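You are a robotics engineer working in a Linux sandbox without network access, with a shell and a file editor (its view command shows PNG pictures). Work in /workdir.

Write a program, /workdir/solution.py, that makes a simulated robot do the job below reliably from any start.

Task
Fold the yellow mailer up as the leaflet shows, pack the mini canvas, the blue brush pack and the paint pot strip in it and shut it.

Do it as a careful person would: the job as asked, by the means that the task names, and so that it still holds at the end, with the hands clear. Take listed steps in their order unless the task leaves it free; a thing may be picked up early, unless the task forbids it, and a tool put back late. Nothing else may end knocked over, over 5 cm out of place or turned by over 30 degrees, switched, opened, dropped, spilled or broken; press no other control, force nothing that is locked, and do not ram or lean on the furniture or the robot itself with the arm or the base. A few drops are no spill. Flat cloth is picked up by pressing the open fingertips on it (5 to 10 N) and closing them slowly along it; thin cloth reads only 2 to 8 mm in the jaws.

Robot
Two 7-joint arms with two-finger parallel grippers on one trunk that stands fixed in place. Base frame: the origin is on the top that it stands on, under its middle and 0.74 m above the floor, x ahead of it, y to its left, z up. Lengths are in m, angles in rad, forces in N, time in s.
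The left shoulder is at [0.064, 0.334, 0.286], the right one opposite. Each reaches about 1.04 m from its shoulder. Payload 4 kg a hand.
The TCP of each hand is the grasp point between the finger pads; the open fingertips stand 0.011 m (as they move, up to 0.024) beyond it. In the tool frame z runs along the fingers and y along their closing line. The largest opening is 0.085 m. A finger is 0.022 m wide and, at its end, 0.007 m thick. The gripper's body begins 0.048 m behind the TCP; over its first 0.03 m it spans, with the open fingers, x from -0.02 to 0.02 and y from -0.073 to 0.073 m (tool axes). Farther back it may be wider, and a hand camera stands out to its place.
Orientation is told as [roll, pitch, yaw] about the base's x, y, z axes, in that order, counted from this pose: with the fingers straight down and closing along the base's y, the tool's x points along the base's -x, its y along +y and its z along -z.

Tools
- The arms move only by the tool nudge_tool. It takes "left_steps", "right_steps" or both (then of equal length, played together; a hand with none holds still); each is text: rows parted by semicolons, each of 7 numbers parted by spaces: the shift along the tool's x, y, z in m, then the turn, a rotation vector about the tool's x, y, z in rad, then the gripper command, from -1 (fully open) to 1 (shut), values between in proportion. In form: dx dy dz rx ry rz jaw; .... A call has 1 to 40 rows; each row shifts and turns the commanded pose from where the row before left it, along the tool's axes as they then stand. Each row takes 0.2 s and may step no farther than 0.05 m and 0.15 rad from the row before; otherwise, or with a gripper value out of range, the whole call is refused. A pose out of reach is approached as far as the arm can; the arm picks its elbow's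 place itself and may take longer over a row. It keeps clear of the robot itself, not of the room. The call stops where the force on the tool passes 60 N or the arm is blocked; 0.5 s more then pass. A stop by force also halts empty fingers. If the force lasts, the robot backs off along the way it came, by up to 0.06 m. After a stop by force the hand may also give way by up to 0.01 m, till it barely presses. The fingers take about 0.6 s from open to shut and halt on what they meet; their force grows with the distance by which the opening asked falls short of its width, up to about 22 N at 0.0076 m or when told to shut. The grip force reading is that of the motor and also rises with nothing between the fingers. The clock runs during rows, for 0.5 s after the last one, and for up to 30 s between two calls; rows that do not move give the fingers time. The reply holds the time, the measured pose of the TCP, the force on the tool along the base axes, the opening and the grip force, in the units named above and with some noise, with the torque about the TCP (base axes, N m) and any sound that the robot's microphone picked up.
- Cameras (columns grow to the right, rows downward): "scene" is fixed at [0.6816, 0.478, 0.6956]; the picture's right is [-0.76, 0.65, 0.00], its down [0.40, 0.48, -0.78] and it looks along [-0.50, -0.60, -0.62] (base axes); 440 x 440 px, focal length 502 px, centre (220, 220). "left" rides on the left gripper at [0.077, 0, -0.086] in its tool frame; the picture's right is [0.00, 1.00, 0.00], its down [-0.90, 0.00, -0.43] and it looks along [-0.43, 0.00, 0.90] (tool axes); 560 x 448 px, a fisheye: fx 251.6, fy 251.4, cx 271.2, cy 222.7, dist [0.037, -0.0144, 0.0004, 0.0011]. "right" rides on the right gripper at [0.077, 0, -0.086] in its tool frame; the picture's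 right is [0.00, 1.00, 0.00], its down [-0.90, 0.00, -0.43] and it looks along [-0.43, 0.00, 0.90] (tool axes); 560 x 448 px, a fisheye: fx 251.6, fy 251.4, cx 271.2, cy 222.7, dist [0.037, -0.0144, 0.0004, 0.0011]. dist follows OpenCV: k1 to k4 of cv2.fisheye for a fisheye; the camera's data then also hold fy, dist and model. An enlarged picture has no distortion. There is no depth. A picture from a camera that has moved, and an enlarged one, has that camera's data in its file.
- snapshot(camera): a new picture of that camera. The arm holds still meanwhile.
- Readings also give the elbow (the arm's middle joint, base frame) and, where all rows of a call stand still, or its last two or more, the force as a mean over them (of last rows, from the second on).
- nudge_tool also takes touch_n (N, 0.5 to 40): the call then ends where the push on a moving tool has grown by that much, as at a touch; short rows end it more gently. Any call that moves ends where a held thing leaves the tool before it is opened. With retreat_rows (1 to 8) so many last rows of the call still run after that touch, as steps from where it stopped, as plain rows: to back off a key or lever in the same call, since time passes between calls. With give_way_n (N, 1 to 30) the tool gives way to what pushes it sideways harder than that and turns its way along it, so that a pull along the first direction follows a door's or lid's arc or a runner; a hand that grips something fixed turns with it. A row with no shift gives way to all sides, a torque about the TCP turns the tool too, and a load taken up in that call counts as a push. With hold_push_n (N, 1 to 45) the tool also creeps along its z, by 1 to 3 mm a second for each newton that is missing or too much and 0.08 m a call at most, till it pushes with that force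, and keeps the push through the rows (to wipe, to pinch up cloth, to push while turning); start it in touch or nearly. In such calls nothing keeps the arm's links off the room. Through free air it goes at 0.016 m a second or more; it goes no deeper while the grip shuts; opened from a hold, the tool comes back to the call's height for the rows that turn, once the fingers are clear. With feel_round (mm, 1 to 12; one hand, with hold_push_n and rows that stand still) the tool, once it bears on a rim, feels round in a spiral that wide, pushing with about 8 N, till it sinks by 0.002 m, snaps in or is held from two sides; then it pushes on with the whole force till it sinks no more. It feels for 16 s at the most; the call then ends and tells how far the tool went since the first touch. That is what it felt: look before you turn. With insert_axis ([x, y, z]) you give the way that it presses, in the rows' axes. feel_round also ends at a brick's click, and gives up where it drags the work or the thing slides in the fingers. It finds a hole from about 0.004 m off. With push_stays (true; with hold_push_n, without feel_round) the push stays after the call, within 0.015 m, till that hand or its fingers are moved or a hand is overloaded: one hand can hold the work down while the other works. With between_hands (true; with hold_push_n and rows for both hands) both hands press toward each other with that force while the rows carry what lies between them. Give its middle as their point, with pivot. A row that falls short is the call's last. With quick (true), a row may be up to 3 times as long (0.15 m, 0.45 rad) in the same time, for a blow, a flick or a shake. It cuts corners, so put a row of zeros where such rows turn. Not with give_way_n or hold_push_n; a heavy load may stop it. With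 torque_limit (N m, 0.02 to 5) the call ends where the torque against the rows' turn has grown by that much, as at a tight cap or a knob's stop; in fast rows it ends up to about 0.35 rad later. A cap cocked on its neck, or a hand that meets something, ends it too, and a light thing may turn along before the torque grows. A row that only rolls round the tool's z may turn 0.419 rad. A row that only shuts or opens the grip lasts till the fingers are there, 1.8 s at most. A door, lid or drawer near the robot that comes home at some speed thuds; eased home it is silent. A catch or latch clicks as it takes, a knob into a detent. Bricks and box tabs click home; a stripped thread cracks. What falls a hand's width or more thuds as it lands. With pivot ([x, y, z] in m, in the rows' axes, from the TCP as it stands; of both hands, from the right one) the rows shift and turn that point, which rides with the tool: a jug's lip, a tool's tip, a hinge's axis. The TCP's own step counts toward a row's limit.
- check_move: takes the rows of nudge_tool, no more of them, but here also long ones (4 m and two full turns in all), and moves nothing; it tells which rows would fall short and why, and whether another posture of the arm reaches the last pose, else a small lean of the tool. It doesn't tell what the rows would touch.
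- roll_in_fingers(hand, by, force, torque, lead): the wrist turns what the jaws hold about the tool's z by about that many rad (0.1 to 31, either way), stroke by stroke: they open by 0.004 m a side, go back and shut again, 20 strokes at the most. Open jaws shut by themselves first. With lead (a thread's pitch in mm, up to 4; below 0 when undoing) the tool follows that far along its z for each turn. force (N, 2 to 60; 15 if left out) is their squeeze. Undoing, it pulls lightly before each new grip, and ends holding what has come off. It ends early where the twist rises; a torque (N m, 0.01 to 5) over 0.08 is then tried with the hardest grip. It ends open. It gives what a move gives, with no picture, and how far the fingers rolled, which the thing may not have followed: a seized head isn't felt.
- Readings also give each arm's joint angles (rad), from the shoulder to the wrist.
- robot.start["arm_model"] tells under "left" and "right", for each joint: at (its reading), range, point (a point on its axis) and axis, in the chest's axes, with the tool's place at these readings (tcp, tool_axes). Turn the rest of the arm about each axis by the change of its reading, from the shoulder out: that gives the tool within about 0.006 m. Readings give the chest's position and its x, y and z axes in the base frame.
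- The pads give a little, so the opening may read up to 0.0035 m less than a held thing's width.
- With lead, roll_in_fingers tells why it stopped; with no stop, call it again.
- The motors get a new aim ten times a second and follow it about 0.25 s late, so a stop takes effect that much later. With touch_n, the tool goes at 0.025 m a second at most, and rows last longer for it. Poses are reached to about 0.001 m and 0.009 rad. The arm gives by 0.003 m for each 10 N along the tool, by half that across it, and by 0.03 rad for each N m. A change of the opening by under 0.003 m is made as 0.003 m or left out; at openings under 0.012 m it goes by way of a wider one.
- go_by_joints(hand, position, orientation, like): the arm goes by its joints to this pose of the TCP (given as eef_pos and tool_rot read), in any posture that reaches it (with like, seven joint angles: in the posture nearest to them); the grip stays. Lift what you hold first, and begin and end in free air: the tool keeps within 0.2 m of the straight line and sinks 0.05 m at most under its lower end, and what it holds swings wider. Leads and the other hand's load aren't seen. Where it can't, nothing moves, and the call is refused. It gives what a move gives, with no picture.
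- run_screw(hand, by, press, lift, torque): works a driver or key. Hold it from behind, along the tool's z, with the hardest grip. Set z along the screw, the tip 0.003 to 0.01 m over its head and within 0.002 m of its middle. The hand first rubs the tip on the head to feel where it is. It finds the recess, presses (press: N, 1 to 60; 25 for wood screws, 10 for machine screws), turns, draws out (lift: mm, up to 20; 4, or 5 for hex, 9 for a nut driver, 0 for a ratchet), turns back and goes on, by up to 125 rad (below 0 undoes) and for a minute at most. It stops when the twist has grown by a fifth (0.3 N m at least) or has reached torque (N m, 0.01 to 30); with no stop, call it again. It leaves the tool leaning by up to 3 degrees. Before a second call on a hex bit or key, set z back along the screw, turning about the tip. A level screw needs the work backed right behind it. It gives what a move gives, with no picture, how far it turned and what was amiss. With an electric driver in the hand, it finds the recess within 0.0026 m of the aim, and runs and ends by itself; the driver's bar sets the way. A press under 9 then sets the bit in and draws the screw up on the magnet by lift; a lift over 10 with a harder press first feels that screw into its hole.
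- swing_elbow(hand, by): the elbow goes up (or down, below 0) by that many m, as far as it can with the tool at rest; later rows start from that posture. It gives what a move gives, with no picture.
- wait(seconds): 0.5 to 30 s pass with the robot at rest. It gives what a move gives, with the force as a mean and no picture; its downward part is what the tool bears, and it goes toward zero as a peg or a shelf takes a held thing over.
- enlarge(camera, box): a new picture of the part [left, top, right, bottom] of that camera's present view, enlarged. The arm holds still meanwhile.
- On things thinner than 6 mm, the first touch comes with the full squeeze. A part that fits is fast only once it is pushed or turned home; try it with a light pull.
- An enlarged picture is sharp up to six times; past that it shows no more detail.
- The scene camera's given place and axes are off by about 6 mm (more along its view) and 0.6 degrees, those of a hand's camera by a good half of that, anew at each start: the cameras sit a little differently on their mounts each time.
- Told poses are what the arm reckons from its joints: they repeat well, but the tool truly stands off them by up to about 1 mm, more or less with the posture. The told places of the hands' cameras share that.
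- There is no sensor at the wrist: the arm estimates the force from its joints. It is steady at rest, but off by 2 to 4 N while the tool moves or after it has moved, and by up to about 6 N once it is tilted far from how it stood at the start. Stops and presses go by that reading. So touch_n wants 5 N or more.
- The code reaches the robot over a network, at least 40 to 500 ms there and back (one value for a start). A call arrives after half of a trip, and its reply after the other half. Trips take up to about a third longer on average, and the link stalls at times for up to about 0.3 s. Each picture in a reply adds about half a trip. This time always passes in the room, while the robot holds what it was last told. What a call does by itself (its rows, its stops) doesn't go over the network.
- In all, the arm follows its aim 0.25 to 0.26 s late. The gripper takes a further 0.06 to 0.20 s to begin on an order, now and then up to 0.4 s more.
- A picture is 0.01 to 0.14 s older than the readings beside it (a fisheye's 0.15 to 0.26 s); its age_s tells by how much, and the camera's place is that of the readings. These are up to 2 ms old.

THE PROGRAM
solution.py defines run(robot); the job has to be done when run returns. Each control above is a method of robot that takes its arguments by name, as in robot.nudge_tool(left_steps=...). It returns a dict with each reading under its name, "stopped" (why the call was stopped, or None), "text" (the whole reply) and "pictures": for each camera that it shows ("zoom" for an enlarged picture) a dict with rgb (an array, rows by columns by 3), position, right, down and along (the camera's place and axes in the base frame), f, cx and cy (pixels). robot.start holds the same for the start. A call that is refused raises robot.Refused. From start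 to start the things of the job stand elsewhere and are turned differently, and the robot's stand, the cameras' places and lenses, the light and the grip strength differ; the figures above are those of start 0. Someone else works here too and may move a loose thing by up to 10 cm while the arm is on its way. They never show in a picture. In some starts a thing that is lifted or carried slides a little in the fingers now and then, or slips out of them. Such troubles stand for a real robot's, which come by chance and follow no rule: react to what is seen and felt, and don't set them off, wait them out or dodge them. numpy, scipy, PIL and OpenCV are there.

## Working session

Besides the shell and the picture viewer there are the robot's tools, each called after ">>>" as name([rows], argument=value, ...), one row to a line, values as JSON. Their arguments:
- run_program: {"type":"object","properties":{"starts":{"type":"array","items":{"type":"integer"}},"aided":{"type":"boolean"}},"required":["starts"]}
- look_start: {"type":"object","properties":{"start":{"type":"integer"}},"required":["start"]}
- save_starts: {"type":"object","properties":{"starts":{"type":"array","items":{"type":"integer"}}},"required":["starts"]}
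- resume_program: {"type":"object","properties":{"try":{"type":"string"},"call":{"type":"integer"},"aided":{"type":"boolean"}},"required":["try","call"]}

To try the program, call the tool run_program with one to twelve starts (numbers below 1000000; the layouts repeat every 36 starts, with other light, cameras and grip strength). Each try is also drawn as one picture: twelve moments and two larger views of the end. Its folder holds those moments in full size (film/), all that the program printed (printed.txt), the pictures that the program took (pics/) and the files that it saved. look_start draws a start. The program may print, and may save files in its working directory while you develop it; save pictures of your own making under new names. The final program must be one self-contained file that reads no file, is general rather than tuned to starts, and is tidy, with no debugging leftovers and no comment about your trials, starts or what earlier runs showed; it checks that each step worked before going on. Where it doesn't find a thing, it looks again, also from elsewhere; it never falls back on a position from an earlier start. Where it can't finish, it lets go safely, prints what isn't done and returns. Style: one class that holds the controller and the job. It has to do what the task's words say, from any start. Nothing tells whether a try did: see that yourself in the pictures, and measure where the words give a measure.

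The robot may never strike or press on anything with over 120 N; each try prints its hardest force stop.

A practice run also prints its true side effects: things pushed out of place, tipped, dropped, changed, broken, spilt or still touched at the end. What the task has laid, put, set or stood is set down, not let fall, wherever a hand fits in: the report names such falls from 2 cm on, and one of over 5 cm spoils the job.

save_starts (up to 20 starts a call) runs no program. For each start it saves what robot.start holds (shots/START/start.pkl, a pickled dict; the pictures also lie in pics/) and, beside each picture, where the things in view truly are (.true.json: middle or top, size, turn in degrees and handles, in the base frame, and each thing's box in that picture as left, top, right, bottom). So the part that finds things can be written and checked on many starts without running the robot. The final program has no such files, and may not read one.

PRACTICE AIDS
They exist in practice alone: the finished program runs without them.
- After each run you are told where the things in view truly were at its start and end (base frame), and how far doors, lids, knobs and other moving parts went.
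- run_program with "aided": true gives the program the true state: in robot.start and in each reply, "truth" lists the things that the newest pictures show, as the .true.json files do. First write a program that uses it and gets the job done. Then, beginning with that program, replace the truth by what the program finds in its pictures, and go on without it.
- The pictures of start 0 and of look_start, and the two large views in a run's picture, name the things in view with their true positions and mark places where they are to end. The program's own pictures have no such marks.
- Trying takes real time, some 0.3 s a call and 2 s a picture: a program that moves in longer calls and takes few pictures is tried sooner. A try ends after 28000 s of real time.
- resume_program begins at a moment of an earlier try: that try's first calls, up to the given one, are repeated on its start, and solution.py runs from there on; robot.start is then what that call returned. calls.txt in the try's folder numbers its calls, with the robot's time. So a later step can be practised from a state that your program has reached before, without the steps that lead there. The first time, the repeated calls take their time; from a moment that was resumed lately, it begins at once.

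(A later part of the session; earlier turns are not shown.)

```bash
cd /workdir; wc -l dev/job.py; sed -n 1,420p dev/job.py
```

```text
1268 dev/job.py
"""Folds the yellow mailer, packs the three art things in it and shuts it.

The mailer's frame has its origin under the middle of the floor, y toward the lid and x along the front wall.
A pose is (TCP position, tool axes, opening); a place on the table is (x, y, yaw).
"""
import contextlib
import itertools
import re

import cv2
import numpy as np
from scipy.optimize import least_squares
from scipy.spatial import cKDTree
from scipy.spatial.transform import Rotation

DEG = np.pi / 180
EX, EY, EZ = np.eye(3)
OPEN = 0.085
WRIST = 0.31
REACH = 0.72
FINGER = 0.011
HALF = 0.0015
LOW = 0.07
HIGH = 0.32
GIVE = 0.0005
CELL = 0.005
HAND = {1: 'left', -1: 'right'}
SIDE = {'left': 1, 'right': -1}
SHOULDER = {'left': np.array([0.064, 0.334, 0.286]), 'right': np.array([0.064, -0.334, 0.286])}
RECTANGLE = np.array([[1, 1], [-1, 1], [-1, -1], [1, -1]])
PILLARS = np.array([[0, 0], [0.062, 0.334], [0.062, -0.334]])
LID_CREASE = np.array([0, 0.0653, 0.0764])
ITEMS = {'mini canvas': (0.080, 0.054, 0.016),
         'blue brush pack': (0.140, 0.034, 0.016),
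         'paint pot strip': (0.143, 0.027, 0.018)}
# The table, the card and the brush pack as grounds for an item: colour, and how many mm of it show round the item.
GROUNDS = [((80, 92, 106), 9), ((140, 105, 35), 9), ((40, 55, 85), 1)]
# The way of the fingertip that rolls a side wall: x and z in mm, the hand's lean in degrees, the opening in mm.
ROLL = [(190, 90, 45, 83), (158, 120, 45, 83), (124, 132, 45, 83), (88, 134, 45, 83), (64, 127, 45, 83), (50, 115, 45, 83),
        (38, 93, 32, 82), (36.5, 66, 15, 73), (44, 46.5, 0, 62), (53.4, 34, 0, 52.6), (61.5, 27, 0, 44.5), (68, 25, 0, 38),
        (75, 24, 0, 31), (82, 24, 0, 24), (89, 25, 0, 17), (95, 26, 0, 10), (105, 27, 0, 0)]
# Balls that fill the hand: x and y from the fingertips' middle, height over them, radius.
HULL = np.array([(0, 0.05, 0.055, 0.024), (0, -0.05, 0.055, 0.024), (0, 0.05, 0.09, 0.026), (0, -0.05, 0.09, 0.026),
                 (0.077, 0, 0.105, 0.032), (0.07, 0, 0.16, 0.04), (-0.035, 0, 0.12, 0.032), (0, 0, 0.15, 0.048),
                 (0, 0, 0.22, 0.048), (0, 0, 0.29, 0.052)])


# ---- geometry ----

def turn(vector):
    return Rotation.from_rotvec(vector).as_matrix()


def wrap(angle):
    return (angle + np.pi) % (2 * np.pi) - np.pi


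def first(row):
    return row[0]


def unit(vector):
    return np.asarray(vector, float) / np.linalg.norm(vector)


def tilted(a, b, degrees):
    """The direction a, swung by so many degrees toward b."""
    return np.asarray(a) * np.cos(degrees * DEG) + np.asarray(b) * np.sin(degrees * DEG)


def tool_axes(along, camera):
    z = unit(along)
    x = unit(camera - z * (z @ camera))
    return np.column_stack([x, np.cross(z, x), z])


def tip_reach(width):
    """How far the fingertips stand beyond the TCP at this opening."""
    return np.sqrt(0.0575 ** 2 - (width / 2 - 0.0057) ** 2) - 0.033


def placed(place, points):
    """Points of a thing's own frame in the base frame."""
    return np.asarray(points) @ turn(EZ * place[2]).T + [place[0], place[1], 0]


def moved(pose, old, new):
    """The pose carried along with a thing that goes from one place to another."""
    return placed([*new[:2], new[2] - old[2]], pose[0] - [*old[:2], 0]), turn(EZ * (new[2] - old[2])) @ pose[1], pose[2]


def raised(pose, height):
    return (np.array([*pose[0][:2], max(height, pose[0][2])]), *pose[1:])


def grid(centre, half, step):
    x, y = (np.arange(-(h // step), h // step + 1) * step for h in np.broadcast_to(half, 2))
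    return np.stack(np.meshgrid(centre[0] + x, centre[1] + y, indexing='ij'), -1)


def lifted(cells, height):
    return np.concatenate([cells, np.full((*cells.shape[:-1], 1), height)], -1)


def blank():
    """The mailer's panels, each with its parent, a point of its crease, the crease's axis and points of its rim."""
    def whole(half):
        return half + [(-x, y) for x, y in half[::-1]]

    ear = [(99.8, 67), (159.4, 67), (159.4, 120.5), (133, 134.5), (99.8, 137)]
    inner = [(185.1, -61.5), (258, -58), (260, -34), (258, -15), (258, 15), (260, 34), (258, 58), (185.1, 61.5)]
    wing = [(92, 143), (112, 147), (130, 159), (144.5, 175), (158, 195), (158, 234), (92, 257)]
    panels = {
        'floor': (None, (0, 0), (0, 0), whole([(103.4, -64), (103.4, 64)])),
        'front': ('floor', (0, -64), (0, -1), whole([(0, -127.5), (8, -130.5), (11, -138.5), (99.8, -138.5), (99.8, -64)])),
        'back': ('floor', (0, 64), (0, 1), whole([(99.8, 64), (99.8, 138.9)])),
        'lid': ('back', (0, 138.9), (0, 1), whole([(92, 138.9), (92, 263.6)])),
        'tuck': ('lid', (0, 263.6), (0, 1), whole([(87.4, 263.6), (87.4, 312), (81.5, 326.5), (67, 332)]))}
    for side in HAND:
        for name, parent, crease, rim in (
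                ('front ear', 'front', 99.8, [(x, -y) for x, y in ear]),
                ('back ear', 'back', 99.8, ear),
                ('outer', 'floor', 103.4, [(103.4, -65.5), (178.3, -65.5), (178.3, 65.5), (103.4, 65.5)]),
                ('top', ('outer', side), 178.3, [(178.3, -65.5), (185.1, -65.5), (185.1, 65.5), (178.3, 65.5)]),
                ('inner', ('top', side), 185.1, inner),
                ('wing', 'lid', 92, wing)):
            panels[name, side] = (parent, (side * crease, 0), (side, 0), [(side * x, y) for x, y in rim])
    for name, (parent, crease, out, corners) in panels.items():
        corners = lifted(np.array(corners) / 1000, 0)
        rim = np.vstack([np.linspace(a, b, int(np.linalg.norm(b - a) / 0.007) + 2)
                         for a, b in zip(corners, np.roll(corners, -1, 0)) if np.any(a != b)])
        panels[name] = (parent, np.array([*crease, 0]) / 1000, np.cross([*out, 0], EZ), rim)
    return panels


PANELS = blank()


def rims(place, angles, eye=EZ):
    """The rim of each panel, on the face that is turned to the eye."""
    frames, result = {None: (turn(EZ * place[2]), np.array([*place[:2], HALF]))}, []
    folds = turn([panel[2] * angles[name] * DEG for name, panel in PANELS.items()])
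    for fold, (name, (parent, crease, _, rim)) in zip(folds, PANELS.items()):
        axes, origin = frames[parent]
        axes, origin = frames[name] = axes @ fold, origin + axes @ (crease - fold @ crease)
        result.append(origin + (rim + EZ * np.copysign(HALF, (eye - origin) @ axes[:, 2])) @ axes.T)
    return result


def spots(place, angles, shares):
    """Points spread over the panels, at these shares of the way from their middles to their rims."""
    return np.vstack([rim.mean(0) + share * (rim[::5] - rim.mean(0)) for rim in rims(place, angles) for share in shares])


# ---- pictures ----

def project(picture, points, mount):
    """Where these points show in the picture; mount is the camera's shift and turn from its told pose."""
    axes = np.column_stack([picture['right'], picture['down'], picture['along']])
    seen = ((points - picture['position']) @ axes - mount[:3]) @ turn(mount[3:])
    off = np.hypot(seen[..., 0], seen[..., 1]) + 1e-9
    angle = np.arctan2(off, seen[..., 2])
    if 'dist' in picture:
        radius = angle * np.polyval([*picture['dist'][::-1], 1], np.minimum(angle, 1.4) ** 2)
    else:
        radius = np.tan(np.minimum(angle, 1.4))
    focal = [picture['f'], picture.get('fy', picture['f'])]
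    return seen[..., :2] * (radius / off)[..., None] * focal + [picture['cx'] - 0.5, picture['cy'] - 0.5]


def sample(image, pixels):
    return cv2.remap(image, pixels.astype(np.float32), None, cv2.INTER_LINEAR)


def hues(rgb):
    """Warmth, green tint and brightness, on a scale on which the light only adds a constant."""
    return np.log(rgb + 4) @ np.float32([[1, -0.6, 0], [0, 1.2, 0.8], [-1, -0.6, 0]])


def classify(picture):
    """Adds to a picture how yellow each pixel is, and which pixels show card, the blue table or something pale."""
    rgb = cv2.GaussianBlur(np.asarray(picture['rgb'], np.float32), (0, 0), 0.8)
    warmth, tint, _ = hues(rgb).transpose(2, 0, 1)
    card = (warmth > 0.6) & (tint > 0.27)
    plain = (abs(tint) < 0.12) & (rgb[..., 2] > 56)
    table = plain & (abs(warmth + 0.2) < 0.35)
    table &= warmth < np.percentile(np.r_[warmth[table], 0], 25) + 0.22
    pale = plain & ~table & (abs(warmth - 0.2) < 0.45) & (rgb[..., 1] > np.median(np.r_[rgb[table][:, 1], 100]))
    return dict(picture, colour=rgb, tone=rgb @ np.float32([0.5, 0.5, -1]),
                card=np.float32(card), table=np.float32(table), pale=np.float32(pale))


def outlines(picture, place, angles, mount):
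    parts = rims(place, angles, picture['position'])
    return np.split(project(picture, np.vstack(parts), mount), np.cumsum([len(part) for part in parts[:-1]]))


def filled(shape, polygons):
    mask = np.zeros(shape, np.uint8)
    for polygon in polygons:
        cv2.fillPoly(mask, [np.int32(np.round(polygon * 8))], 1, shift=3)
    return mask


def card_edges(picture, polygons, reach):
    """Seeks card against table across the expected silhouette: at which rim points, their normals, and the edge."""
    points = np.vstack(polygons)
    before, after = (np.vstack([np.roll(polygon, k, 0) for polygon in polygons]) - points for k in (1, -1))
    normals = (before - after)[:, ::-1] * [1, -1]
    normals /= np.linalg.norm(normals, axis=1, keepdims=True) + 1e-9
    across = points[:, None] + normals[:, None] * np.array([-6, -2.5, 2.5, 6])[:, None]
    covered = sample(filled(picture['tone'].shape, polygons), across).astype(int)
    outer = (abs(covered @ [1, 1, -1, -1]) == 2) & (np.sum(before * after, 1) < -1)
    normals *= (covered[:, 1] - covered[:, 2])[:, None]
    steps = np.arange(-reach - 3, reach + 4)
    lines = points[:, None] + normals[:, None] * steps[:, None]
    card, table = sample(picture['card'], lines), sample(cv2.dilate(picture['table'], np.ones((5, 5))), lines)
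    drop = -np.gradient(sample(picture['tone'], lines), axis=1)
    fits = (card[:, :-6] > 0.9) & (card[:, 6:] < 0.1) & (table[:, 6:] > 0.9)
    fits &= drop[:, 3:-3] >= np.maximum(drop[:, 2:-4], drop[:, 4:-2])
    score = fits * drop[:, 3:-3] / (1 + abs(steps[3:-3]) / reach)
    found = np.flatnonzero(outer & (score.max(1) > 4))
    best = score[found].argmax(1) + 3
    a, b, c = (drop[found, best + k] for k in (-1, 0, 1))
    offset = steps[best] + (c - a) / (2 * (2 * b - a - c) + 1e-6)
    return found, normals[found], points[found] + normals[found] * offset[:, None]


def pattern(name, x, y, base):
    """The colours of an item's top and of what it lies on at this height, at these places of its own frame (mm)."""
    ground, margin = GROUNDS[np.searchsorted([0.001, 0.03], base)]
    rgb = np.zeros((*x.shape, 3), np.float32) + np.float32(ground)
    length, width, _ = np.array(ITEMS[name]) * 500
    top = (abs(x) < length) & (abs(y) < width)
    if name == 'mini canvas':
        rgb[top] = 235, 230, 215
        rgb[np.hypot(abs(x) - 14, (y + 4) / 1.3) < 9] = 235, 205, 105
        rgb[np.hypot(np.minimum(abs(x - 2), abs(abs(x + 1) - 27)), (y - 12) / 1.6) < 4.5] = 115, 120, 85
    elif name == 'blue brush pack':
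        rgb[top] = 50, 88, 145
        rgb[(abs(x + 36) < 27) & (abs(y) < 10) | (abs(x - 32) < 31) & (abs(y) < 5)] = 115, 128, 160
    else:
        for k, colour in enumerate(((230, 205, 80), (92, 122, 178), (105, 145, 82), (225, 152, 148), (228, 228, 215))):
            rgb[np.hypot(x - 29 * (k - 2), y) < width] = colour
    return rgb, (abs(x) < length + margin) & (abs(y) < width + margin)


def match(name, view, cells, yaws, base):
    """The best likeness of an item in a view from above, and its place."""
    def soft(rgb):
        return hues(cv2.GaussianBlur(rgb, (0, 0), 0.0025 / step))

    step, best = cells[1, 0, 0] - cells[0, 0, 0], (0, np.zeros(3))
    view, own = soft(view), grid((0, 0), ITEMS[name][0] / 2 + 0.012, step)
    for yaw in yaws:
        rgb, mask = pattern(name, *(own @ turn(EZ * yaw)[:2, :2] * 1000).transpose(2, 0, 1), base)
        score = cv2.matchTemplate(view, soft(rgb), cv2.TM_CCOEFF_NORMED, mask=np.float32(mask))
        score[~(abs(score) <= 1)] = 0
        row, column = np.unravel_index(score.argmax(), score.shape)
        if score[row, column] > best[0]:
            best = score[row, column], np.r_[cells[row + len(own) // 2, column + len(own) // 2], yaw]
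    return best


class Packer:
    def __init__(self, robot):
        self.robot = robot
        self.state = robot.start
        self.aim = {hand: self.pose(hand) for hand in SIDE}
        self.clicks = 0
        self.mounts = {camera: np.zeros(6) for camera in ('left', 'right', 'scene')}
        self.place = np.array([0.25, 0.0, 0.0])
        self.angles = dict.fromkeys(PANELS, 0.0)
        self.slack = {}
        self.items = {}
        self.cells = grid((0.27, 0), (0.45, 0.95), CELL)
        self.free = self.tall = self.zone = np.zeros(self.cells.shape[:2], bool)
        self.wall = 0.56
        self.edge = self.sites = self.dock = None
        self.stack = 0.0

    # ---- arms ----

    def call(self, name, **arguments):
        reply = getattr(self.robot, name)(**arguments)
        if 'left_eef_pos' in reply:
            self.state = reply
        self.clicks += sum(line.count('click') for line in reply['text'].splitlines() if line.startswith('heard'))
        return reply

    def pose(self, hand):
        axes = Rotation.from_euler('xyz', self.state[hand + '_tool_rot']).as_matrix() @ np.diag([-1., 1, -1])
        return np.array(self.state[hand + '_eef_pos']), axes, min(self.state[hand + '_gripper_width'], OPEN)

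    def resync(self, hand):
        self.aim[hand] = self.pose(hand)[:2] + self.aim[hand][2:]

    @staticmethod
    def divide(start, way, step):
        """The way in pieces that are short enough for one row each."""
        poses = [start]
        for q, to, width in way:
            p, axes, _ = poses[-1]
            spin = Rotation.from_matrix(axes.T @ to).as_rotvec()
            n = max(1, int(np.ceil(max(np.linalg.norm(q - p) / step, np.linalg.norm(spin) / 0.14))))
            poses += [(p + (q - p) * k / n, axes @ turn(spin * k / n), width) for k in range(1, n + 1)]
        return poses[1:]

    @staticmethod
    def rows(poses):
        return ';'.join('%.6f %.6f %.6f %.6f %.6f %.6f %.3f' % (
            *(axes.T @ (q - p)), *Rotation.from_matrix(axes.T @ to).as_rotvec(), 1 - 2 * width / OPEN)
            for (p, axes, _), (q, to, width) in zip(poses, poses[1:]))

    def move(self, hand, way, step=0.045, **options):
        """Takes the hand through these poses, or with touch_n up to a touch; tells whether it touched."""
        way = self.divide(self.aim[hand], way, step)
        while way:
            part, way = way[:40], way[40:]
            reply = self.call('nudge_tool', **{hand + '_steps': self.rows([self.aim[hand]] + part)}, **options)
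            self.aim[hand], stop = part[-1], reply['stopped']
            if not stop and 'out of reach' not in reply['text']:
                continue
            self.resync(hand)
            if not stop:
                if np.linalg.norm(self.aim[hand][0] - part[-1][0]) > 0.008:
                    raise RuntimeError('the %s hand fell short' % hand)
                way = self.divide(self.aim[hand], way, 0.045)
            elif 'left the tool' in stop:
                row = re.search(r'row (\d+)', stop)
                way = self.divide(self.aim[hand], part[int(row.group(1)) - 1 if row else -1:] + way, 0.045)
            elif 'touch_n' in options:
                return True
            else:
                raise RuntimeError('the %s hand was %s' % (hand, stop))
        return False

    def shift(self, hand, by, **options):
        p, axes, width = self.aim[hand]
        return self.move(hand, [(p + by, axes, width)], **options)

    def grip(self, hand, width):
        self.move(hand, [(*self.aim[hand][:2], width)])

    @staticmethod
    def polar(hand, pose):
        """The wrist's distance and bearing from the shoulder, the height, the hand's yaw from that bearing, its lean."""
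        p, axes, _ = pose
        wrist = p - WRIST * axes[:, 2] - SHOULDER[hand]
        bearing = np.arctan2(wrist[1], wrist[0])
        lean = np.cross(-EZ, axes[:, 2])
        lean *= np.arccos(np.clip(-axes[2, 2], -1, 1)) / (np.linalg.norm(lean) + 1e-12)
        x = turn(-lean) @ axes[:, 0]
        return np.array([np.hypot(*wrist[:2]), bearing, p[2], wrap(np.arctan2(x[1], x[0]) - bearing), *lean[:2]])

    def swing(self, hand, start, end, bulge=0.0):
        """A way that takes the wrist round its shoulder, well short of the wall, and never turns it through its stop."""
        a, b = self.polar(hand, start), self.polar(hand, end)
        wound = -SIDE[hand] * self.state[hand + '_joint angles'][6]
        a[3] = wound + wrap(a[3] - wound)
        n = int(max(abs(bulge) / 0.015, *np.abs(b - a) / [0.04, 0.08, 0.04, 0.12, 0.12, 0.12])) + 1
        way = []
        for share in np.arange(1, n) / n:
            radius, bearing, height, yaw, *lean = a + share * (b - a)
            radius = np.clip(radius + bulge * np.sin(share * np.pi), min(radius, 0.28), max(radius, 0.66))
            axes = turn([*lean, 0]) @ tool_axes(-EZ, tilted(EX, EY, (yaw + bearing) / DEG))
            p = SHOULDER[hand] + radius * tilted(EX, EY, bearing / DEG) + WRIST * axes[:, 2]
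            way.append((np.array([min(p[0], 0.5, self.wall - 0.145), p[1], height]), axes, end[2]))
        return self.divide(start, way + [end], 0.045)

    def rise(self, hand, height):
        """Takes the hand straight up to this height, or as high as the arm reaches there."""
        p, axes, _ = self.aim[hand]
        wrist = p - WRIST * axes[:, 2] - SHOULDER[hand]
        height = min(height, p[2] - wrist[2] + np.sqrt(max(0, REACH ** 2 - wrist[:2] @ wrist[:2])))
        if self.pose(hand)[0][2] < height - 0.003:
            self.move(hand, [raised(self.aim[hand], height)])
        self.resync(hand)

    def descent(self, hand, pose, over):
        """The way across at the height `over` and down to the pose, slowly at the end."""
        way = self.swing(hand, self.aim[hand], raised(pose, over))
        if pose[0][2] < over:
            way += [raised(pose, min(pose[0][2] + gap, over)) for gap in (0.03, 0.02, 0.01, 0)]
        return way

    def travel(self, hand, pose, over):
        self.rise(hand, over)
        self.move(hand, self.descent(hand, pose, over))

    def reaches(self, hand, way):
        way = [self.aim[hand]] + way[::-(len(way) // 20 + 1)][::-1]
        return 'every row is in reach' in self.call('check_move', **{hand + '_steps': self.rows(way)})['text']

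    def raise_elbow(self, hand):
        """Brings the elbow back over the line from the shoulder to the wrist where it has drifted off."""
        bearing = self.polar(hand, self.aim[hand])[1]
        if abs((self.state[hand + '_elbow'] - SHOULDER[hand]) @ tilted(EY, -EX, bearing / DEG)) > 0.06:
            self.call('swing_elbow', hand=hand, by=0.3)

    def unwind(self, hand):
        """Gives the arm its plain posture again; for an upright hand in free air."""
        self.raise_elbow(hand)
        if abs(self.state[hand + '_joint angles'][2]) > 0.4:
            _, bearing, _, yaw, *_ = self.polar(hand, self.aim[hand])
            with contextlib.suppress(self.robot.Refused):
                self.call('go_by_joints', hand=hand, position=self.state[hand + '_eef_pos'],
                          orientation=self.state[hand + '_tool_rot'],
                          like=[-SIDE[hand] * bearing, 0.2, 0, 1.55, 0, 1.4, -SIDE[hand] * yaw])
            self.resync(hand)

    def hover(self, hand, x, y, height=HIGH, yaw=0):
        """Brings the open hand upright over this point, its camera on the side given by yaw."""
        pose = np.array([x, y, height]), tool_axes(-EZ, tilted(EX, EY, yaw)), OPEN
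        if np.linalg.norm(self.aim[hand][0] - pose[0]) + np.linalg.norm(self.aim[hand][1] - pose[1]) > 0.03:
            self.travel(hand, pose, height)
            self.unwind(hand)

    def park(self, hand):
        self.hover(hand, 0.35, SIDE[hand] * 0.52)
```

```bash
cd /workdir; sed -n 420,850p dev/job.py
```

```text
        self.hover(hand, 0.35, SIDE[hand] * 0.52)

    def withdraw(self, hand):
        """Takes the hand up and aside, to where its camera still sees the mailer."""
        self.hover(hand, 0.38, self.place[1] + SIDE[hand] * 0.3)

    def both(self, leave):
        """Parks or withdraws both hands, first the one that is farther over on the other's side."""
        for hand in sorted(SIDE, key=lambda hand: SIDE[hand] * self.aim[hand][0][1]):
            leave(hand)

    def press(self, hand, force):
        """Presses straight down and keeps pressing till the hand is moved again."""
        self.call('nudge_tool', **{hand + '_steps': self.rows([self.aim[hand]] * 9)},
                  hold_push_n=force, push_stays=True, insert_axis=list(-self.aim[hand][1][2]))
        p, axes, width = self.aim[hand]
        self.aim[hand] = np.r_[p[:2], self.pose(hand)[0][2] - force * GIVE], axes, width

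    def at(self, tips, along, camera, width=0.0):
        """The pose with the middle of the fingertips at this point; all in the mailer's frame."""
        axes = turn(EZ * self.place[2]) @ tool_axes(along, np.asarray(camera, float))
        return placed(self.place, tips) - tip_reach(width) * axes[:, 2], axes, width

    def approach(self, hand, pose, over=0.20):
        """Goes above a pose on the mailer, looks again and comes down to it."""
        before = self.place
        self.travel(hand, raised(pose, over), over)
        self.raise_elbow(hand)
        self.locate()
        self.travel(hand, moved(pose, before, self.place), over)

    # ---- seeing the mailer ----

    def snapshot(self, camera):
        if camera != 'scene':
            return classify(dict(self.call('snapshot', camera=camera)['pictures'][camera], camera=camera))
        whole = self.robot.start['pictures']['scene']
        pixels = project(whole, spots(self.place, self.angles, [1.8]), self.mounts[camera])
        corners = np.clip([pixels.min(0) - 10, pixels.max(0) + 10], 0, whole['rgb'].shape[1::-1])
        reply = self.call('enlarge', camera=camera, box=[int(value) for value in corners.flat])
        return classify(dict(reply['pictures']['zoom'], camera=camera))

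    def shown(self, pictures, layer, points):
        return np.array([sample(picture[layer], project(picture, points, self.mounts[picture['camera']]))
                         for picture in pictures])

    def search(self, pictures, half, yaws):
        """Puts the model where it covers the most card and the least table."""
        for step in (0.03, 0.01):
            own, centres = spots(np.zeros(3), self.angles, [0.8]), grid(self.place, half, step).reshape(-1, 2)
            scores = []
            for yaw in self.place[2] + yaws:
                points = placed([0, 0, yaw], own) + lifted(centres, 0)[:, None]
                scores.append((self.shown(pictures, 'card', points) - self.shown(pictures, 'table', points)).sum((0, 2)))
            k, centre = np.unravel_index(np.argmax(scores), np.shape(scores))
            self.place = np.r_[centres[centre], wrap(self.place[2] + yaws[k])]
            half, yaws = 0.035, np.arange(-9, 10, 3) * DEG

    def fit(self, pictures, cameras=()):
        """Moves the model, and these cameras, till its silhouette lies on the edges in the pictures."""
        scale = np.r_[0.03, 0.03, 0.15, list(self.slack.values()), np.tile([0.004] * 3 + [0.007] * 3, len(cameras))]

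        def model(change):
            shift, folds, mounts = np.split(change * scale, [3, 3 + len(self.slack)])
            return (self.place + shift,
                    {**self.angles, **{name: self.angles[name] + by for name, by in zip(self.slack, folds)}},
                    {**self.mounts, **{name: self.mounts[name] + by for name, by in zip(cameras, mounts.reshape(-1, 6))}})

        def polygons(change):
            place, angles, mounts = model(change)
            return [outlines(picture, place, angles, mounts[picture['camera']]) for picture in pictures]

        def residuals(change):
            miss = np.concatenate([np.sum((np.vstack(shape)[found] - edge) * normals, 1)
                                   for shape, (found, normals, edge) in zip(polygons(change), edges)])
            return np.r_[miss / np.sqrt(1 + (4 * miss / reach) ** 2) / 2, change]

        change = np.zeros(len(scale))
        for reach in (40, 32, 16, 8, 4) if cameras else (16, 8, 4):
            edges = [card_edges(picture, shape, reach) for picture, shape in zip(pictures, polygons(change))]
            change = least_squares(residuals, change, max_nfev=6, x_scale='jac').x
        self.place, self.angles, self.mounts = model(change)
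        return sum(len(found) for found, _, _ in edges)

    def mismatch(self, pictures, angles):
        """How many pixels show card outside the model's silhouette or table inside it."""
        total = 0
        for picture in pictures:
            inside = filled(picture['tone'].shape, outlines(picture, self.place, angles, self.mounts[picture['camera']]))
            total += np.where(inside, picture['table'], picture['card']).sum()
        return total

    def locate(self, loose=True):
        pictures = [self.snapshot(camera) for camera in self.mounts]
        points = spots(self.place, self.angles, [0.8])[None]
        if loose and self.shown(pictures, 'table', points).sum() > 0.15 * self.shown(pictures, 'card', points).sum():
            self.search(pictures, 0.13, np.arange(-48, 49, 12) * DEG)
        if self.fit(pictures) < 25 and loose:
            raise RuntimeError('the mailer is not in sight')
        return pictures

    def expect(self, angles, slack=5):
        self.angles = {**self.angles, **angles}
        self.slack.update(dict.fromkeys(angles, slack))

    def measure(self, name, expected):
        """The angle at which this panel is seen; the expected one where the pictures allow it."""
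        self.expect({name: expected})
        pictures = self.locate(loose=False)
        trials = np.r_[self.angles[name], np.arange(0, 121, 10)]
        costs = np.array([self.mismatch(pictures, {**self.angles, name: angle}) for angle in trials])
        if costs[0] > costs.min() + np.clip(0.08 * np.ptp(costs), 100, 300):
            self.expect({name: trials[costs.argmin()]})
            self.fit(pictures)
        return self.angles[name]

    # ---- seeing the table and the items ----

    def find(self, name, picture, centre, half, base=0.0):
        """How surely and where an item is seen within `half` of the centre, lying at this height; 1 is sure enough."""
        def seek(cells, yaws):
            points = lifted(cells, base + ITEMS[name][2])
            view = self.shown([picture], 'colour', points)[0]
            if faint:
                card, table = (self.shown([picture], layer, points)[0] > 0 for layer in ('card', 'table'))
                view[card] = np.median(view[table], 0) if table.any() else 0
            return match(name, view, cells, yaws, base)

        faint = name == 'blue brush pack' and not base  # blue on blue, which card in the view would outshine
        likeness, place = seek(grid(centre, np.add(half, 0.085), CELL), np.arange(0, 360, 10) * DEG)
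        if likeness < 0.4:
            return 0, place
        likeness, place = seek(grid(place, ITEMS[name][0] / 2 + 0.022, 0.0015), place[2] + np.arange(-9, 10, 1.5) * DEG)
        return likeness / (0.58 if faint else 0.7), place

    def views(self, stations):
        pictures = []
        for side, hand in HAND.items():
            for x, y, yaw in stations:
                self.hover(hand, x, side * y, yaw=side * yaw)
                pictures.append(self.snapshot(hand))
            self.park(hand)
        return pictures

    def find_item(self, name, pictures):
        """Looks for an item on the table or the flat card: round its last place if it has one, else everywhere."""
        def region(picture):
            return (self.items[name], 0.12) if name in self.items else ((0.25, picture['position'][1]), 0.35)

        sure, place = max((self.find(name, picture, *region(picture), base)
                           for picture in pictures for base in (0, 2 * HALF)), key=first)
        if sure > 1:
            self.items[name] = place

    def pixels(self, points):
        return ((points[:, :2] - self.cells[0, 0]) / CELL)[:, ::-1]

    def footprint(self, polygons, margin=0.0):
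        mask = filled(self.free.shape, [self.pixels(polygon) for polygon in polygons])
        return cv2.distanceTransform(1 - mask, cv2.DIST_L2, 5) * CELL <= margin

    @staticmethod
    def corners(name, place):
        return placed(place, lifted(RECTANGLE * ITEMS[name][:2] / 2, 0))

    def map_table(self, pictures):
        """Notes where the table is bare, where tall things stand on it, where it ends and whether a wall is there."""
        points = lifted(self.cells, 0)
        table, card, pale = (self.shown(pictures, layer, points).max(0) > 0.5 for layer in ('table', 'card', 'pale'))
        covered = self.footprint(rims(self.place, self.angles) + [self.corners(*item) for item in self.items.items()], 0.025)
        self.free = cv2.morphologyEx(np.uint8(table | covered), cv2.MORPH_CLOSE, np.ones((3, 3))) > 0
        middle, floor = abs(self.cells[0, :, 1]) < 0.4, ~(table | card | pale | covered)
        ahead = (self.cells[:, 0, 0] > 0.3) & (table[:, middle].sum(1) <= floor[:, middle].sum(1) + 3)
        self.edge = self.cells[np.argmax(ahead) if ahead.any() else -1, 0, 0] - CELL / 2
        self.free &= self.cells[..., 0] < self.edge
        other = (card | pale) & ~self.free & ~table & ~covered
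        self.tall = cv2.morphologyEx(np.uint8(other), cv2.MORPH_OPEN, np.ones((9, 9))) > 0
        behind = abs(self.cells[:, 0, 0] - self.edge - 0.015) < 0.01
        self.wall = self.edge + 0.007 if self.tall[behind][:, middle].mean() > 0.4 else np.inf

    def survey(self):
        for hand in SIDE:
            self.rise(hand, HIGH)
        self.both(self.park)
        pictures = self.views([(0.35, 0.52, 0), (0.36, 0.17, 0), (0.30, -0.04, -90), (0.27, -0.04, -160)])
        self.search(pictures[1::2], (0.2, 0.45), np.arange(0, 360, 12) * DEG)
        if self.fit(pictures + [self.snapshot('scene')], list(self.mounts)) < 300:
            raise RuntimeError('the flat mailer was not found')
        self.account(pictures[:2] + pictures[4:6])
        self.map_table(pictures)

    # ---- folding ----

    def hold_floor(self, hand, x, y, camera, width=OPEN, force=20):
        self.approach(hand, self.at([x, y, 0.008], -EZ, camera, width))
        self.press(hand, force)

    def pinch(self, hand, pose):
        """Shuts the jaws at this pose; tells whether there is card between them."""
        self.move(hand, [pose] * 4)
        return self.pose(hand)[2] > 0.0015

    def crease(self, hand, name, action, least, expected=90):
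        """Works a crease till it is seen to have taken."""
        for _ in range(3):
            try:
                action()
                guess = expected
            except RuntimeError as trouble:
                print('Trying the fold again: %s.' % trouble)
                guess = self.angles[name]
                self.grip(hand, max(self.aim[hand][2], 0.02))
            self.rise(hand, 0.20)
            if self.measure(name, guess) >= least:
                return
        raise RuntimeError('the fold %s does not stay' % (name,))

    def flap_pose(self, hinge, out, length, angle, lean, sway=0, overlap=None, preload=None):
        """The shut fingers against a flap that has risen by this angle from the table."""
        if overlap is None:
            overlap = np.interp(angle, [25, 70], [0.003, 0.012])
        if preload is None:
            preload = np.interp(angle, [10, 60], [0.004, 0])
        flap, along, face = tilted(out, EZ, angle), tilted(-EZ, -out, lean), tilted(-out, EZ, lean)
        edge = hinge + flap * length + HALF * tilted(-EZ, out, angle)
        tips = edge + overlap * (along if angle + lean < 90 else -flap) + (preload - FINGER) * face
        return self.at(tips + EZ * 0.007 * abs(np.sin(sway * DEG)), tilted(along, EY, sway), -face)

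    def lift_edge(self, hand, hinge, out, length, start, sway=0, extra=0.0):
        """Feels for the edge of a flap, pushes a fingertip against it and raises it by friction.

        The push goes deeper by `extra` where the arm is stretched out and gives more.
        """
        self.approach(hand, self.flap_pose(hinge, out, length, start, 0, sway, -0.008, -0.008))
        self.move(hand, [self.flap_pose(hinge, out, length, start, 0, sway, preload=-0.008),
                         self.flap_pose(hinge, out, length, start, 0, sway)], step=0.004)
        nominal = self.flap_pose(hinge, out, length, start, 0, sway, preload=0)
        felt = (self.pose(hand)[0] - nominal[0]) @ turn(EZ * self.place[2]) @ out
        hinge = hinge + out * (np.clip(felt, -0.004, 0.002) - extra)
        self.move(hand, [self.flap_pose(hinge, out, length, a, 0, sway) for a in (start, 10, 20, 30, 40) if a >= start], step=0.007)

    def overbend(self, hand, arc, seconds):
        self.move(hand, arc)
        self.call('wait', seconds=seconds)
        self.move(hand, arc[-2::-1][:7])

    def fold_front_wall(self):
        hinge, length, start = np.array([-0.022, -0.064, HALF]), 0.0745, self.angles['front']
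        self.lift_edge('right', hinge, -EY, length, start, extra=0.0035)
        self.overbend('right', [self.flap_pose(hinge, -EY, length, a, np.interp(a, [50, 90, 140], [0, 12, 35]))
                                for a in (*range(50, 141, 10), 153) if a > start], 8)
        self.expect({('front ear', side): -12 for side in HAND})

    def fold_front_ear(self, side):
        """Takes the ear between the jaws from above and turns it about its crease."""
        hand, start = HAND[side], self.angles['front ear', side]

        def on_ear(angle, width):
            lean = 90 - self.angles['front']
            up, ear = tilted(EZ, -EY, lean), tilted(side * EX, tilted(EY, EZ, lean), angle)
            return self.at([side * 0.0998, -0.064, HALF] + 0.046 * up + 0.044 * ear, -up, -ear, width)

        self.approach(hand, on_ear(start, 0.05))
        if not self.pinch(hand, on_ear(start, 0)):
            raise RuntimeError('the ear is not in the jaws')
        self.move(hand, [on_ear(start, 0.0045)] * 3)
        self.overbend(hand, [on_ear(a, 0.0045) for a in (*range(10, 151, 10), 158) if a > start], 5)
        self.move(hand, [on_ear(90, 0.025)] * 2)

    def fold_back_ear(self, side, hand, sway):
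        hinge, length, start = np.array([side * 0.0998, 0.095, HALF]), 0.0591, self.angles['back ear', side]
        self.lift_edge(hand, hinge, side * EX, length, start, sway)
        self.overbend(hand, [self.flap_pose(hinge, side * EX, length, a, np.interp(a, [50, 110], [0, 30]), sway)
                             for a in range(50, 161, 10) if a > start], 1)
        self.move(hand, [self.flap_pose(hinge, side * EX, length, 75, 10, sway)])

    def bend_side(self, side):
        """Lifts the side's free edge, gets under it and carries the whole side round the outer wall's crease."""
        hand, out = HAND[side], side * EX

        def under(angle, radius=0.118):
            lean = np.interp(angle, [22, 25, 70], [25, 30, 45])
            corner = 0.1034 * out + radius * tilted(out, EZ, angle)
            return self.at(corner + FINGER * tilted(out, -EZ, lean), tilted(-EZ, -out, lean), out)

        self.lift_edge(hand, np.array([side * 0.182, 0, HALF]), out, 0.076, 0)
        arc = [under(angle) for angle in np.linspace(25, 101, 12)]
        self.move(hand, [under(22, 0.126)] + arc, step=0.014)
        self.call('wait', seconds=2)
        self.move(hand, arc[-2::-1] + [under(25, 0.135)])
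        self.expect({('top', side): 3, ('inner', side): 12}, 8)

    def raise_back_wall(self):
        """Pulls the wall up by the corner of its ear, which turns in the pinch, and keeps hold of it."""
        def on_ear(angle, width=0.0):
            along = tilted(-EZ, EY, angle / 6)
            corner = [0.0998, 0.064, HALF] + turn(EX * angle * DEG) @ [0, 0.052, 0.052]
            return self.at(corner + 0.006 * along, along, -EY, width)

        def pull(start, end, lag, drag):
            """The mailer is dragged along a little and the wall lags behind; tells whether the wall stands."""
            self.move('left', [on_ear(angle) for angle in np.arange(end, start, -2)[::-1]])
            self.place = self.place + turn(EZ * self.place[2]) @ [0, -drag, -6 * drag]
            self.expect({'back': end - lag}, 4)
            self.locate(loose=False)
            p, _, width = self.pose('left')
            return width > 0.0015 and p[2] < on_ear(84)[0][2] and self.angles['back'] > 80

        self.expect({'lid': 0, 'tuck': 0, ('wing', 1): 0, ('wing', -1): 0}, 2)
        for _ in range(3):
            start = self.angles['back']
            self.approach('left', on_ear(start, 0.04))
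            if self.pinch('left', on_ear(start)) and (pull(start, 72, 13, 0.0065) or pull(72, 93, 6, 0) or pull(85, 95, 7, 0)):
                return
            self.grip('left', 0.04)
            self.rise('left', 0.20)
            self.measure('back', start)
        raise RuntimeError('the back wall did not come up')

    def roll_side(self, side):
        """One fingertip takes the inner wall over the ears and down, while the other comes to back the outer wall."""
        hand, out = HAND[side], side * EX

        def jaws(x, z, lean, width):
            tips = x * out + z * EZ + width / 2 * tilted(out, -EZ, lean)
            return self.at(tips / 1000, tilted(-EZ, -out, lean), -EY, width / 1000)

        self.approach(hand, jaws(240, 88, 45, 83), 0.24)
        self.move(hand, [jaws(*knot) for knot in ROLL], step=0.012)
        for width in (0, 0.016):
            self.grip(hand, width)

    def lock_side(self, side):
        """Rolls a side up; the jaws bring its tabs over their slots, the palm presses them in and stays there."""
        hand, before = HAND[side], self.clicks
        for _ in range(2):
            self.roll_side(side)
            self.move(hand, [self.at([side * 0.1, 0, 0.01], -EZ, -EY, 0.016)], step=0.008)
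            self.press(hand, 18)
            for light in (7, 10, 5, 12, 7):
                shut, parted = (*self.aim[hand][:2], 0), (*self.aim[hand][:2], 0.016)
                if self.clicks < before + 2:
                    self.move(hand, [shut] * 9, hold_push_n=light)
                    self.move(hand, [shut] * 6 + [parted] * 6, hold_push_n=28)
                if self.clicks >= before + 2:
                    self.expect({('outer', side): 90, ('top', side): 92, ('inner', side): 88,
                                 ('front ear', side): 90, ('back ear', side): 90}, 0.5)
                    return self.press(hand, 28)
            self.grip(hand, 0.07)
        raise RuntimeError('the tabs of a side wall did not click home')

    def slide(self, hand, tips, camera, goal, via=()):
        """Slides the mailer to the goal by a pinch on a panel that stands upright."""
        for _ in range(4):
            if np.linalg.norm((self.place - goal) * [1, 1, 0.15]) < 0.012:
                return
            self.approach(hand, self.at(tips, -EZ, camera, 0.04))
            if self.pinch(hand, self.at(tips, -EZ, camera)):
                start, pose = self.place, self.aim[hand]
                places = np.vstack([*via, np.linspace(via[-1] if len(via) else start, goal, 6)[1:]])
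                self.move(hand, [moved(pose, start, place) for place in places], step=0.02)
                self.place, via = np.array(goal), ()
            self.move(hand, [(*self.aim[hand][:2], 0.04)] * 2)
            self.rise(hand, 0.20)
            self.locate()
        raise RuntimeError('the mailer could not be slid to its place')

    def bring(self, goal):
        """Slides the mailer to the goal by its front wall."""
        self.both(self.withdraw)
        self.slide('right', [0, -0.0645, 0.04], -EX, goal)

    def fold_tray(self):
        walls, back, last = self.sites
        self.withdraw('right')
        self.hold_floor('left', 0.0, 0.042, turn(EZ * np.clip(np.pi / 2 - self.place[2], -0.25, 0.25)) @ EY)
        self.crease('right', 'front', self.fold_front_wall, 78, 86)
        self.withdraw('right')
        self.bring(walls)
        for side in (-1, 1):
            hand = HAND[side]
            self.withdraw(hand)
            self.hold_floor(HAND[-side], -side * 0.035, 0.038, -EY)
            self.crease(hand, ('front ear', side), lambda: self.fold_front_ear(side), 75)
            if self.angles['back ear', side] < 75:
                self.crease(hand, ('back ear', side), lambda: self.fold_back_ear(side, hand, 18), 75)
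            self.crease(hand, ('outer', side), lambda: self.bend_side(side), 25, 45)
        self.withdraw('left')
        if back[1] > walls[1] + 0.01:
            self.bring(back)
        self.hold_floor('right', -0.025, -0.008, -EY, 0.055, 28)
        self.raise_back_wall()
        self.rise('right', 0.24)
        self.shift('left', turn(EZ * self.place[2]) @ [0, 0.015, -0.002], step=0.004)
        self.place = np.r_[placed(self.place, [0, 0.01, 0])[:2], self.place[2]]
        self.lock_side(-1)
        self.grip('left', 0.03)
        self.rise('left', 0.24)
        if last[1] < back[1] - 0.01:
            self.slide('right', [-0.1, -0.005, 0.045], -EY, last)
            self.approach('right', self.at([-0.1, 0, 0.01], -EZ, -EY, 0.016))
            self.press('right', 28)
        self.lock_side(1)
        self.expect({'front': 89.2, 'back': 89.2}, 0.5)

    # ---- shutting ----

    @staticmethod
    def on_tuck(lid, tuck, x, depth):
        """A point of the tuck flap and the flap's direction, at these angles of the two creases."""
        flap = tilted(EZ, -EY, lid + tuck)
        return LID_CREASE + x * EX + 0.1247 * tilted(EZ, -EY, lid) + depth * flap, flap

    def tuck_pinch(self, side, lid, tuck, width=0.0):
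        tips, flap = self.on_tuck(lid, tuck, side * 0.025, 0.035)
        return self.at(tips, -flap, side * EX, width)

    def hold_tuck(self, side):
        self.approach(HAND[side], self.tuck_pinch(side, -1, 0, 0.06), HIGH)
        if not self.pinch(HAND[side], self.tuck_pinch(side, -1, 0)):
            raise RuntimeError('the lid is not in the jaws')

    def fold_wing(self, side):
        """One finger sweeps the wing round, then the jaws squeeze it against the lid."""
        hand, out = HAND[side], side * EX

        def jaws(x, y, width):
            along = tilted(-out, -EZ, np.interp(x, [0.055, 0.095, 0.135], [25, 35, 50]))
            return self.at(x * out + (0.0665 + y + width / 2) * EY + 0.145 * EZ, along, EZ, width)

        self.approach(hand, jaws(0.135, 0.022, 0.02), 0.215)
```

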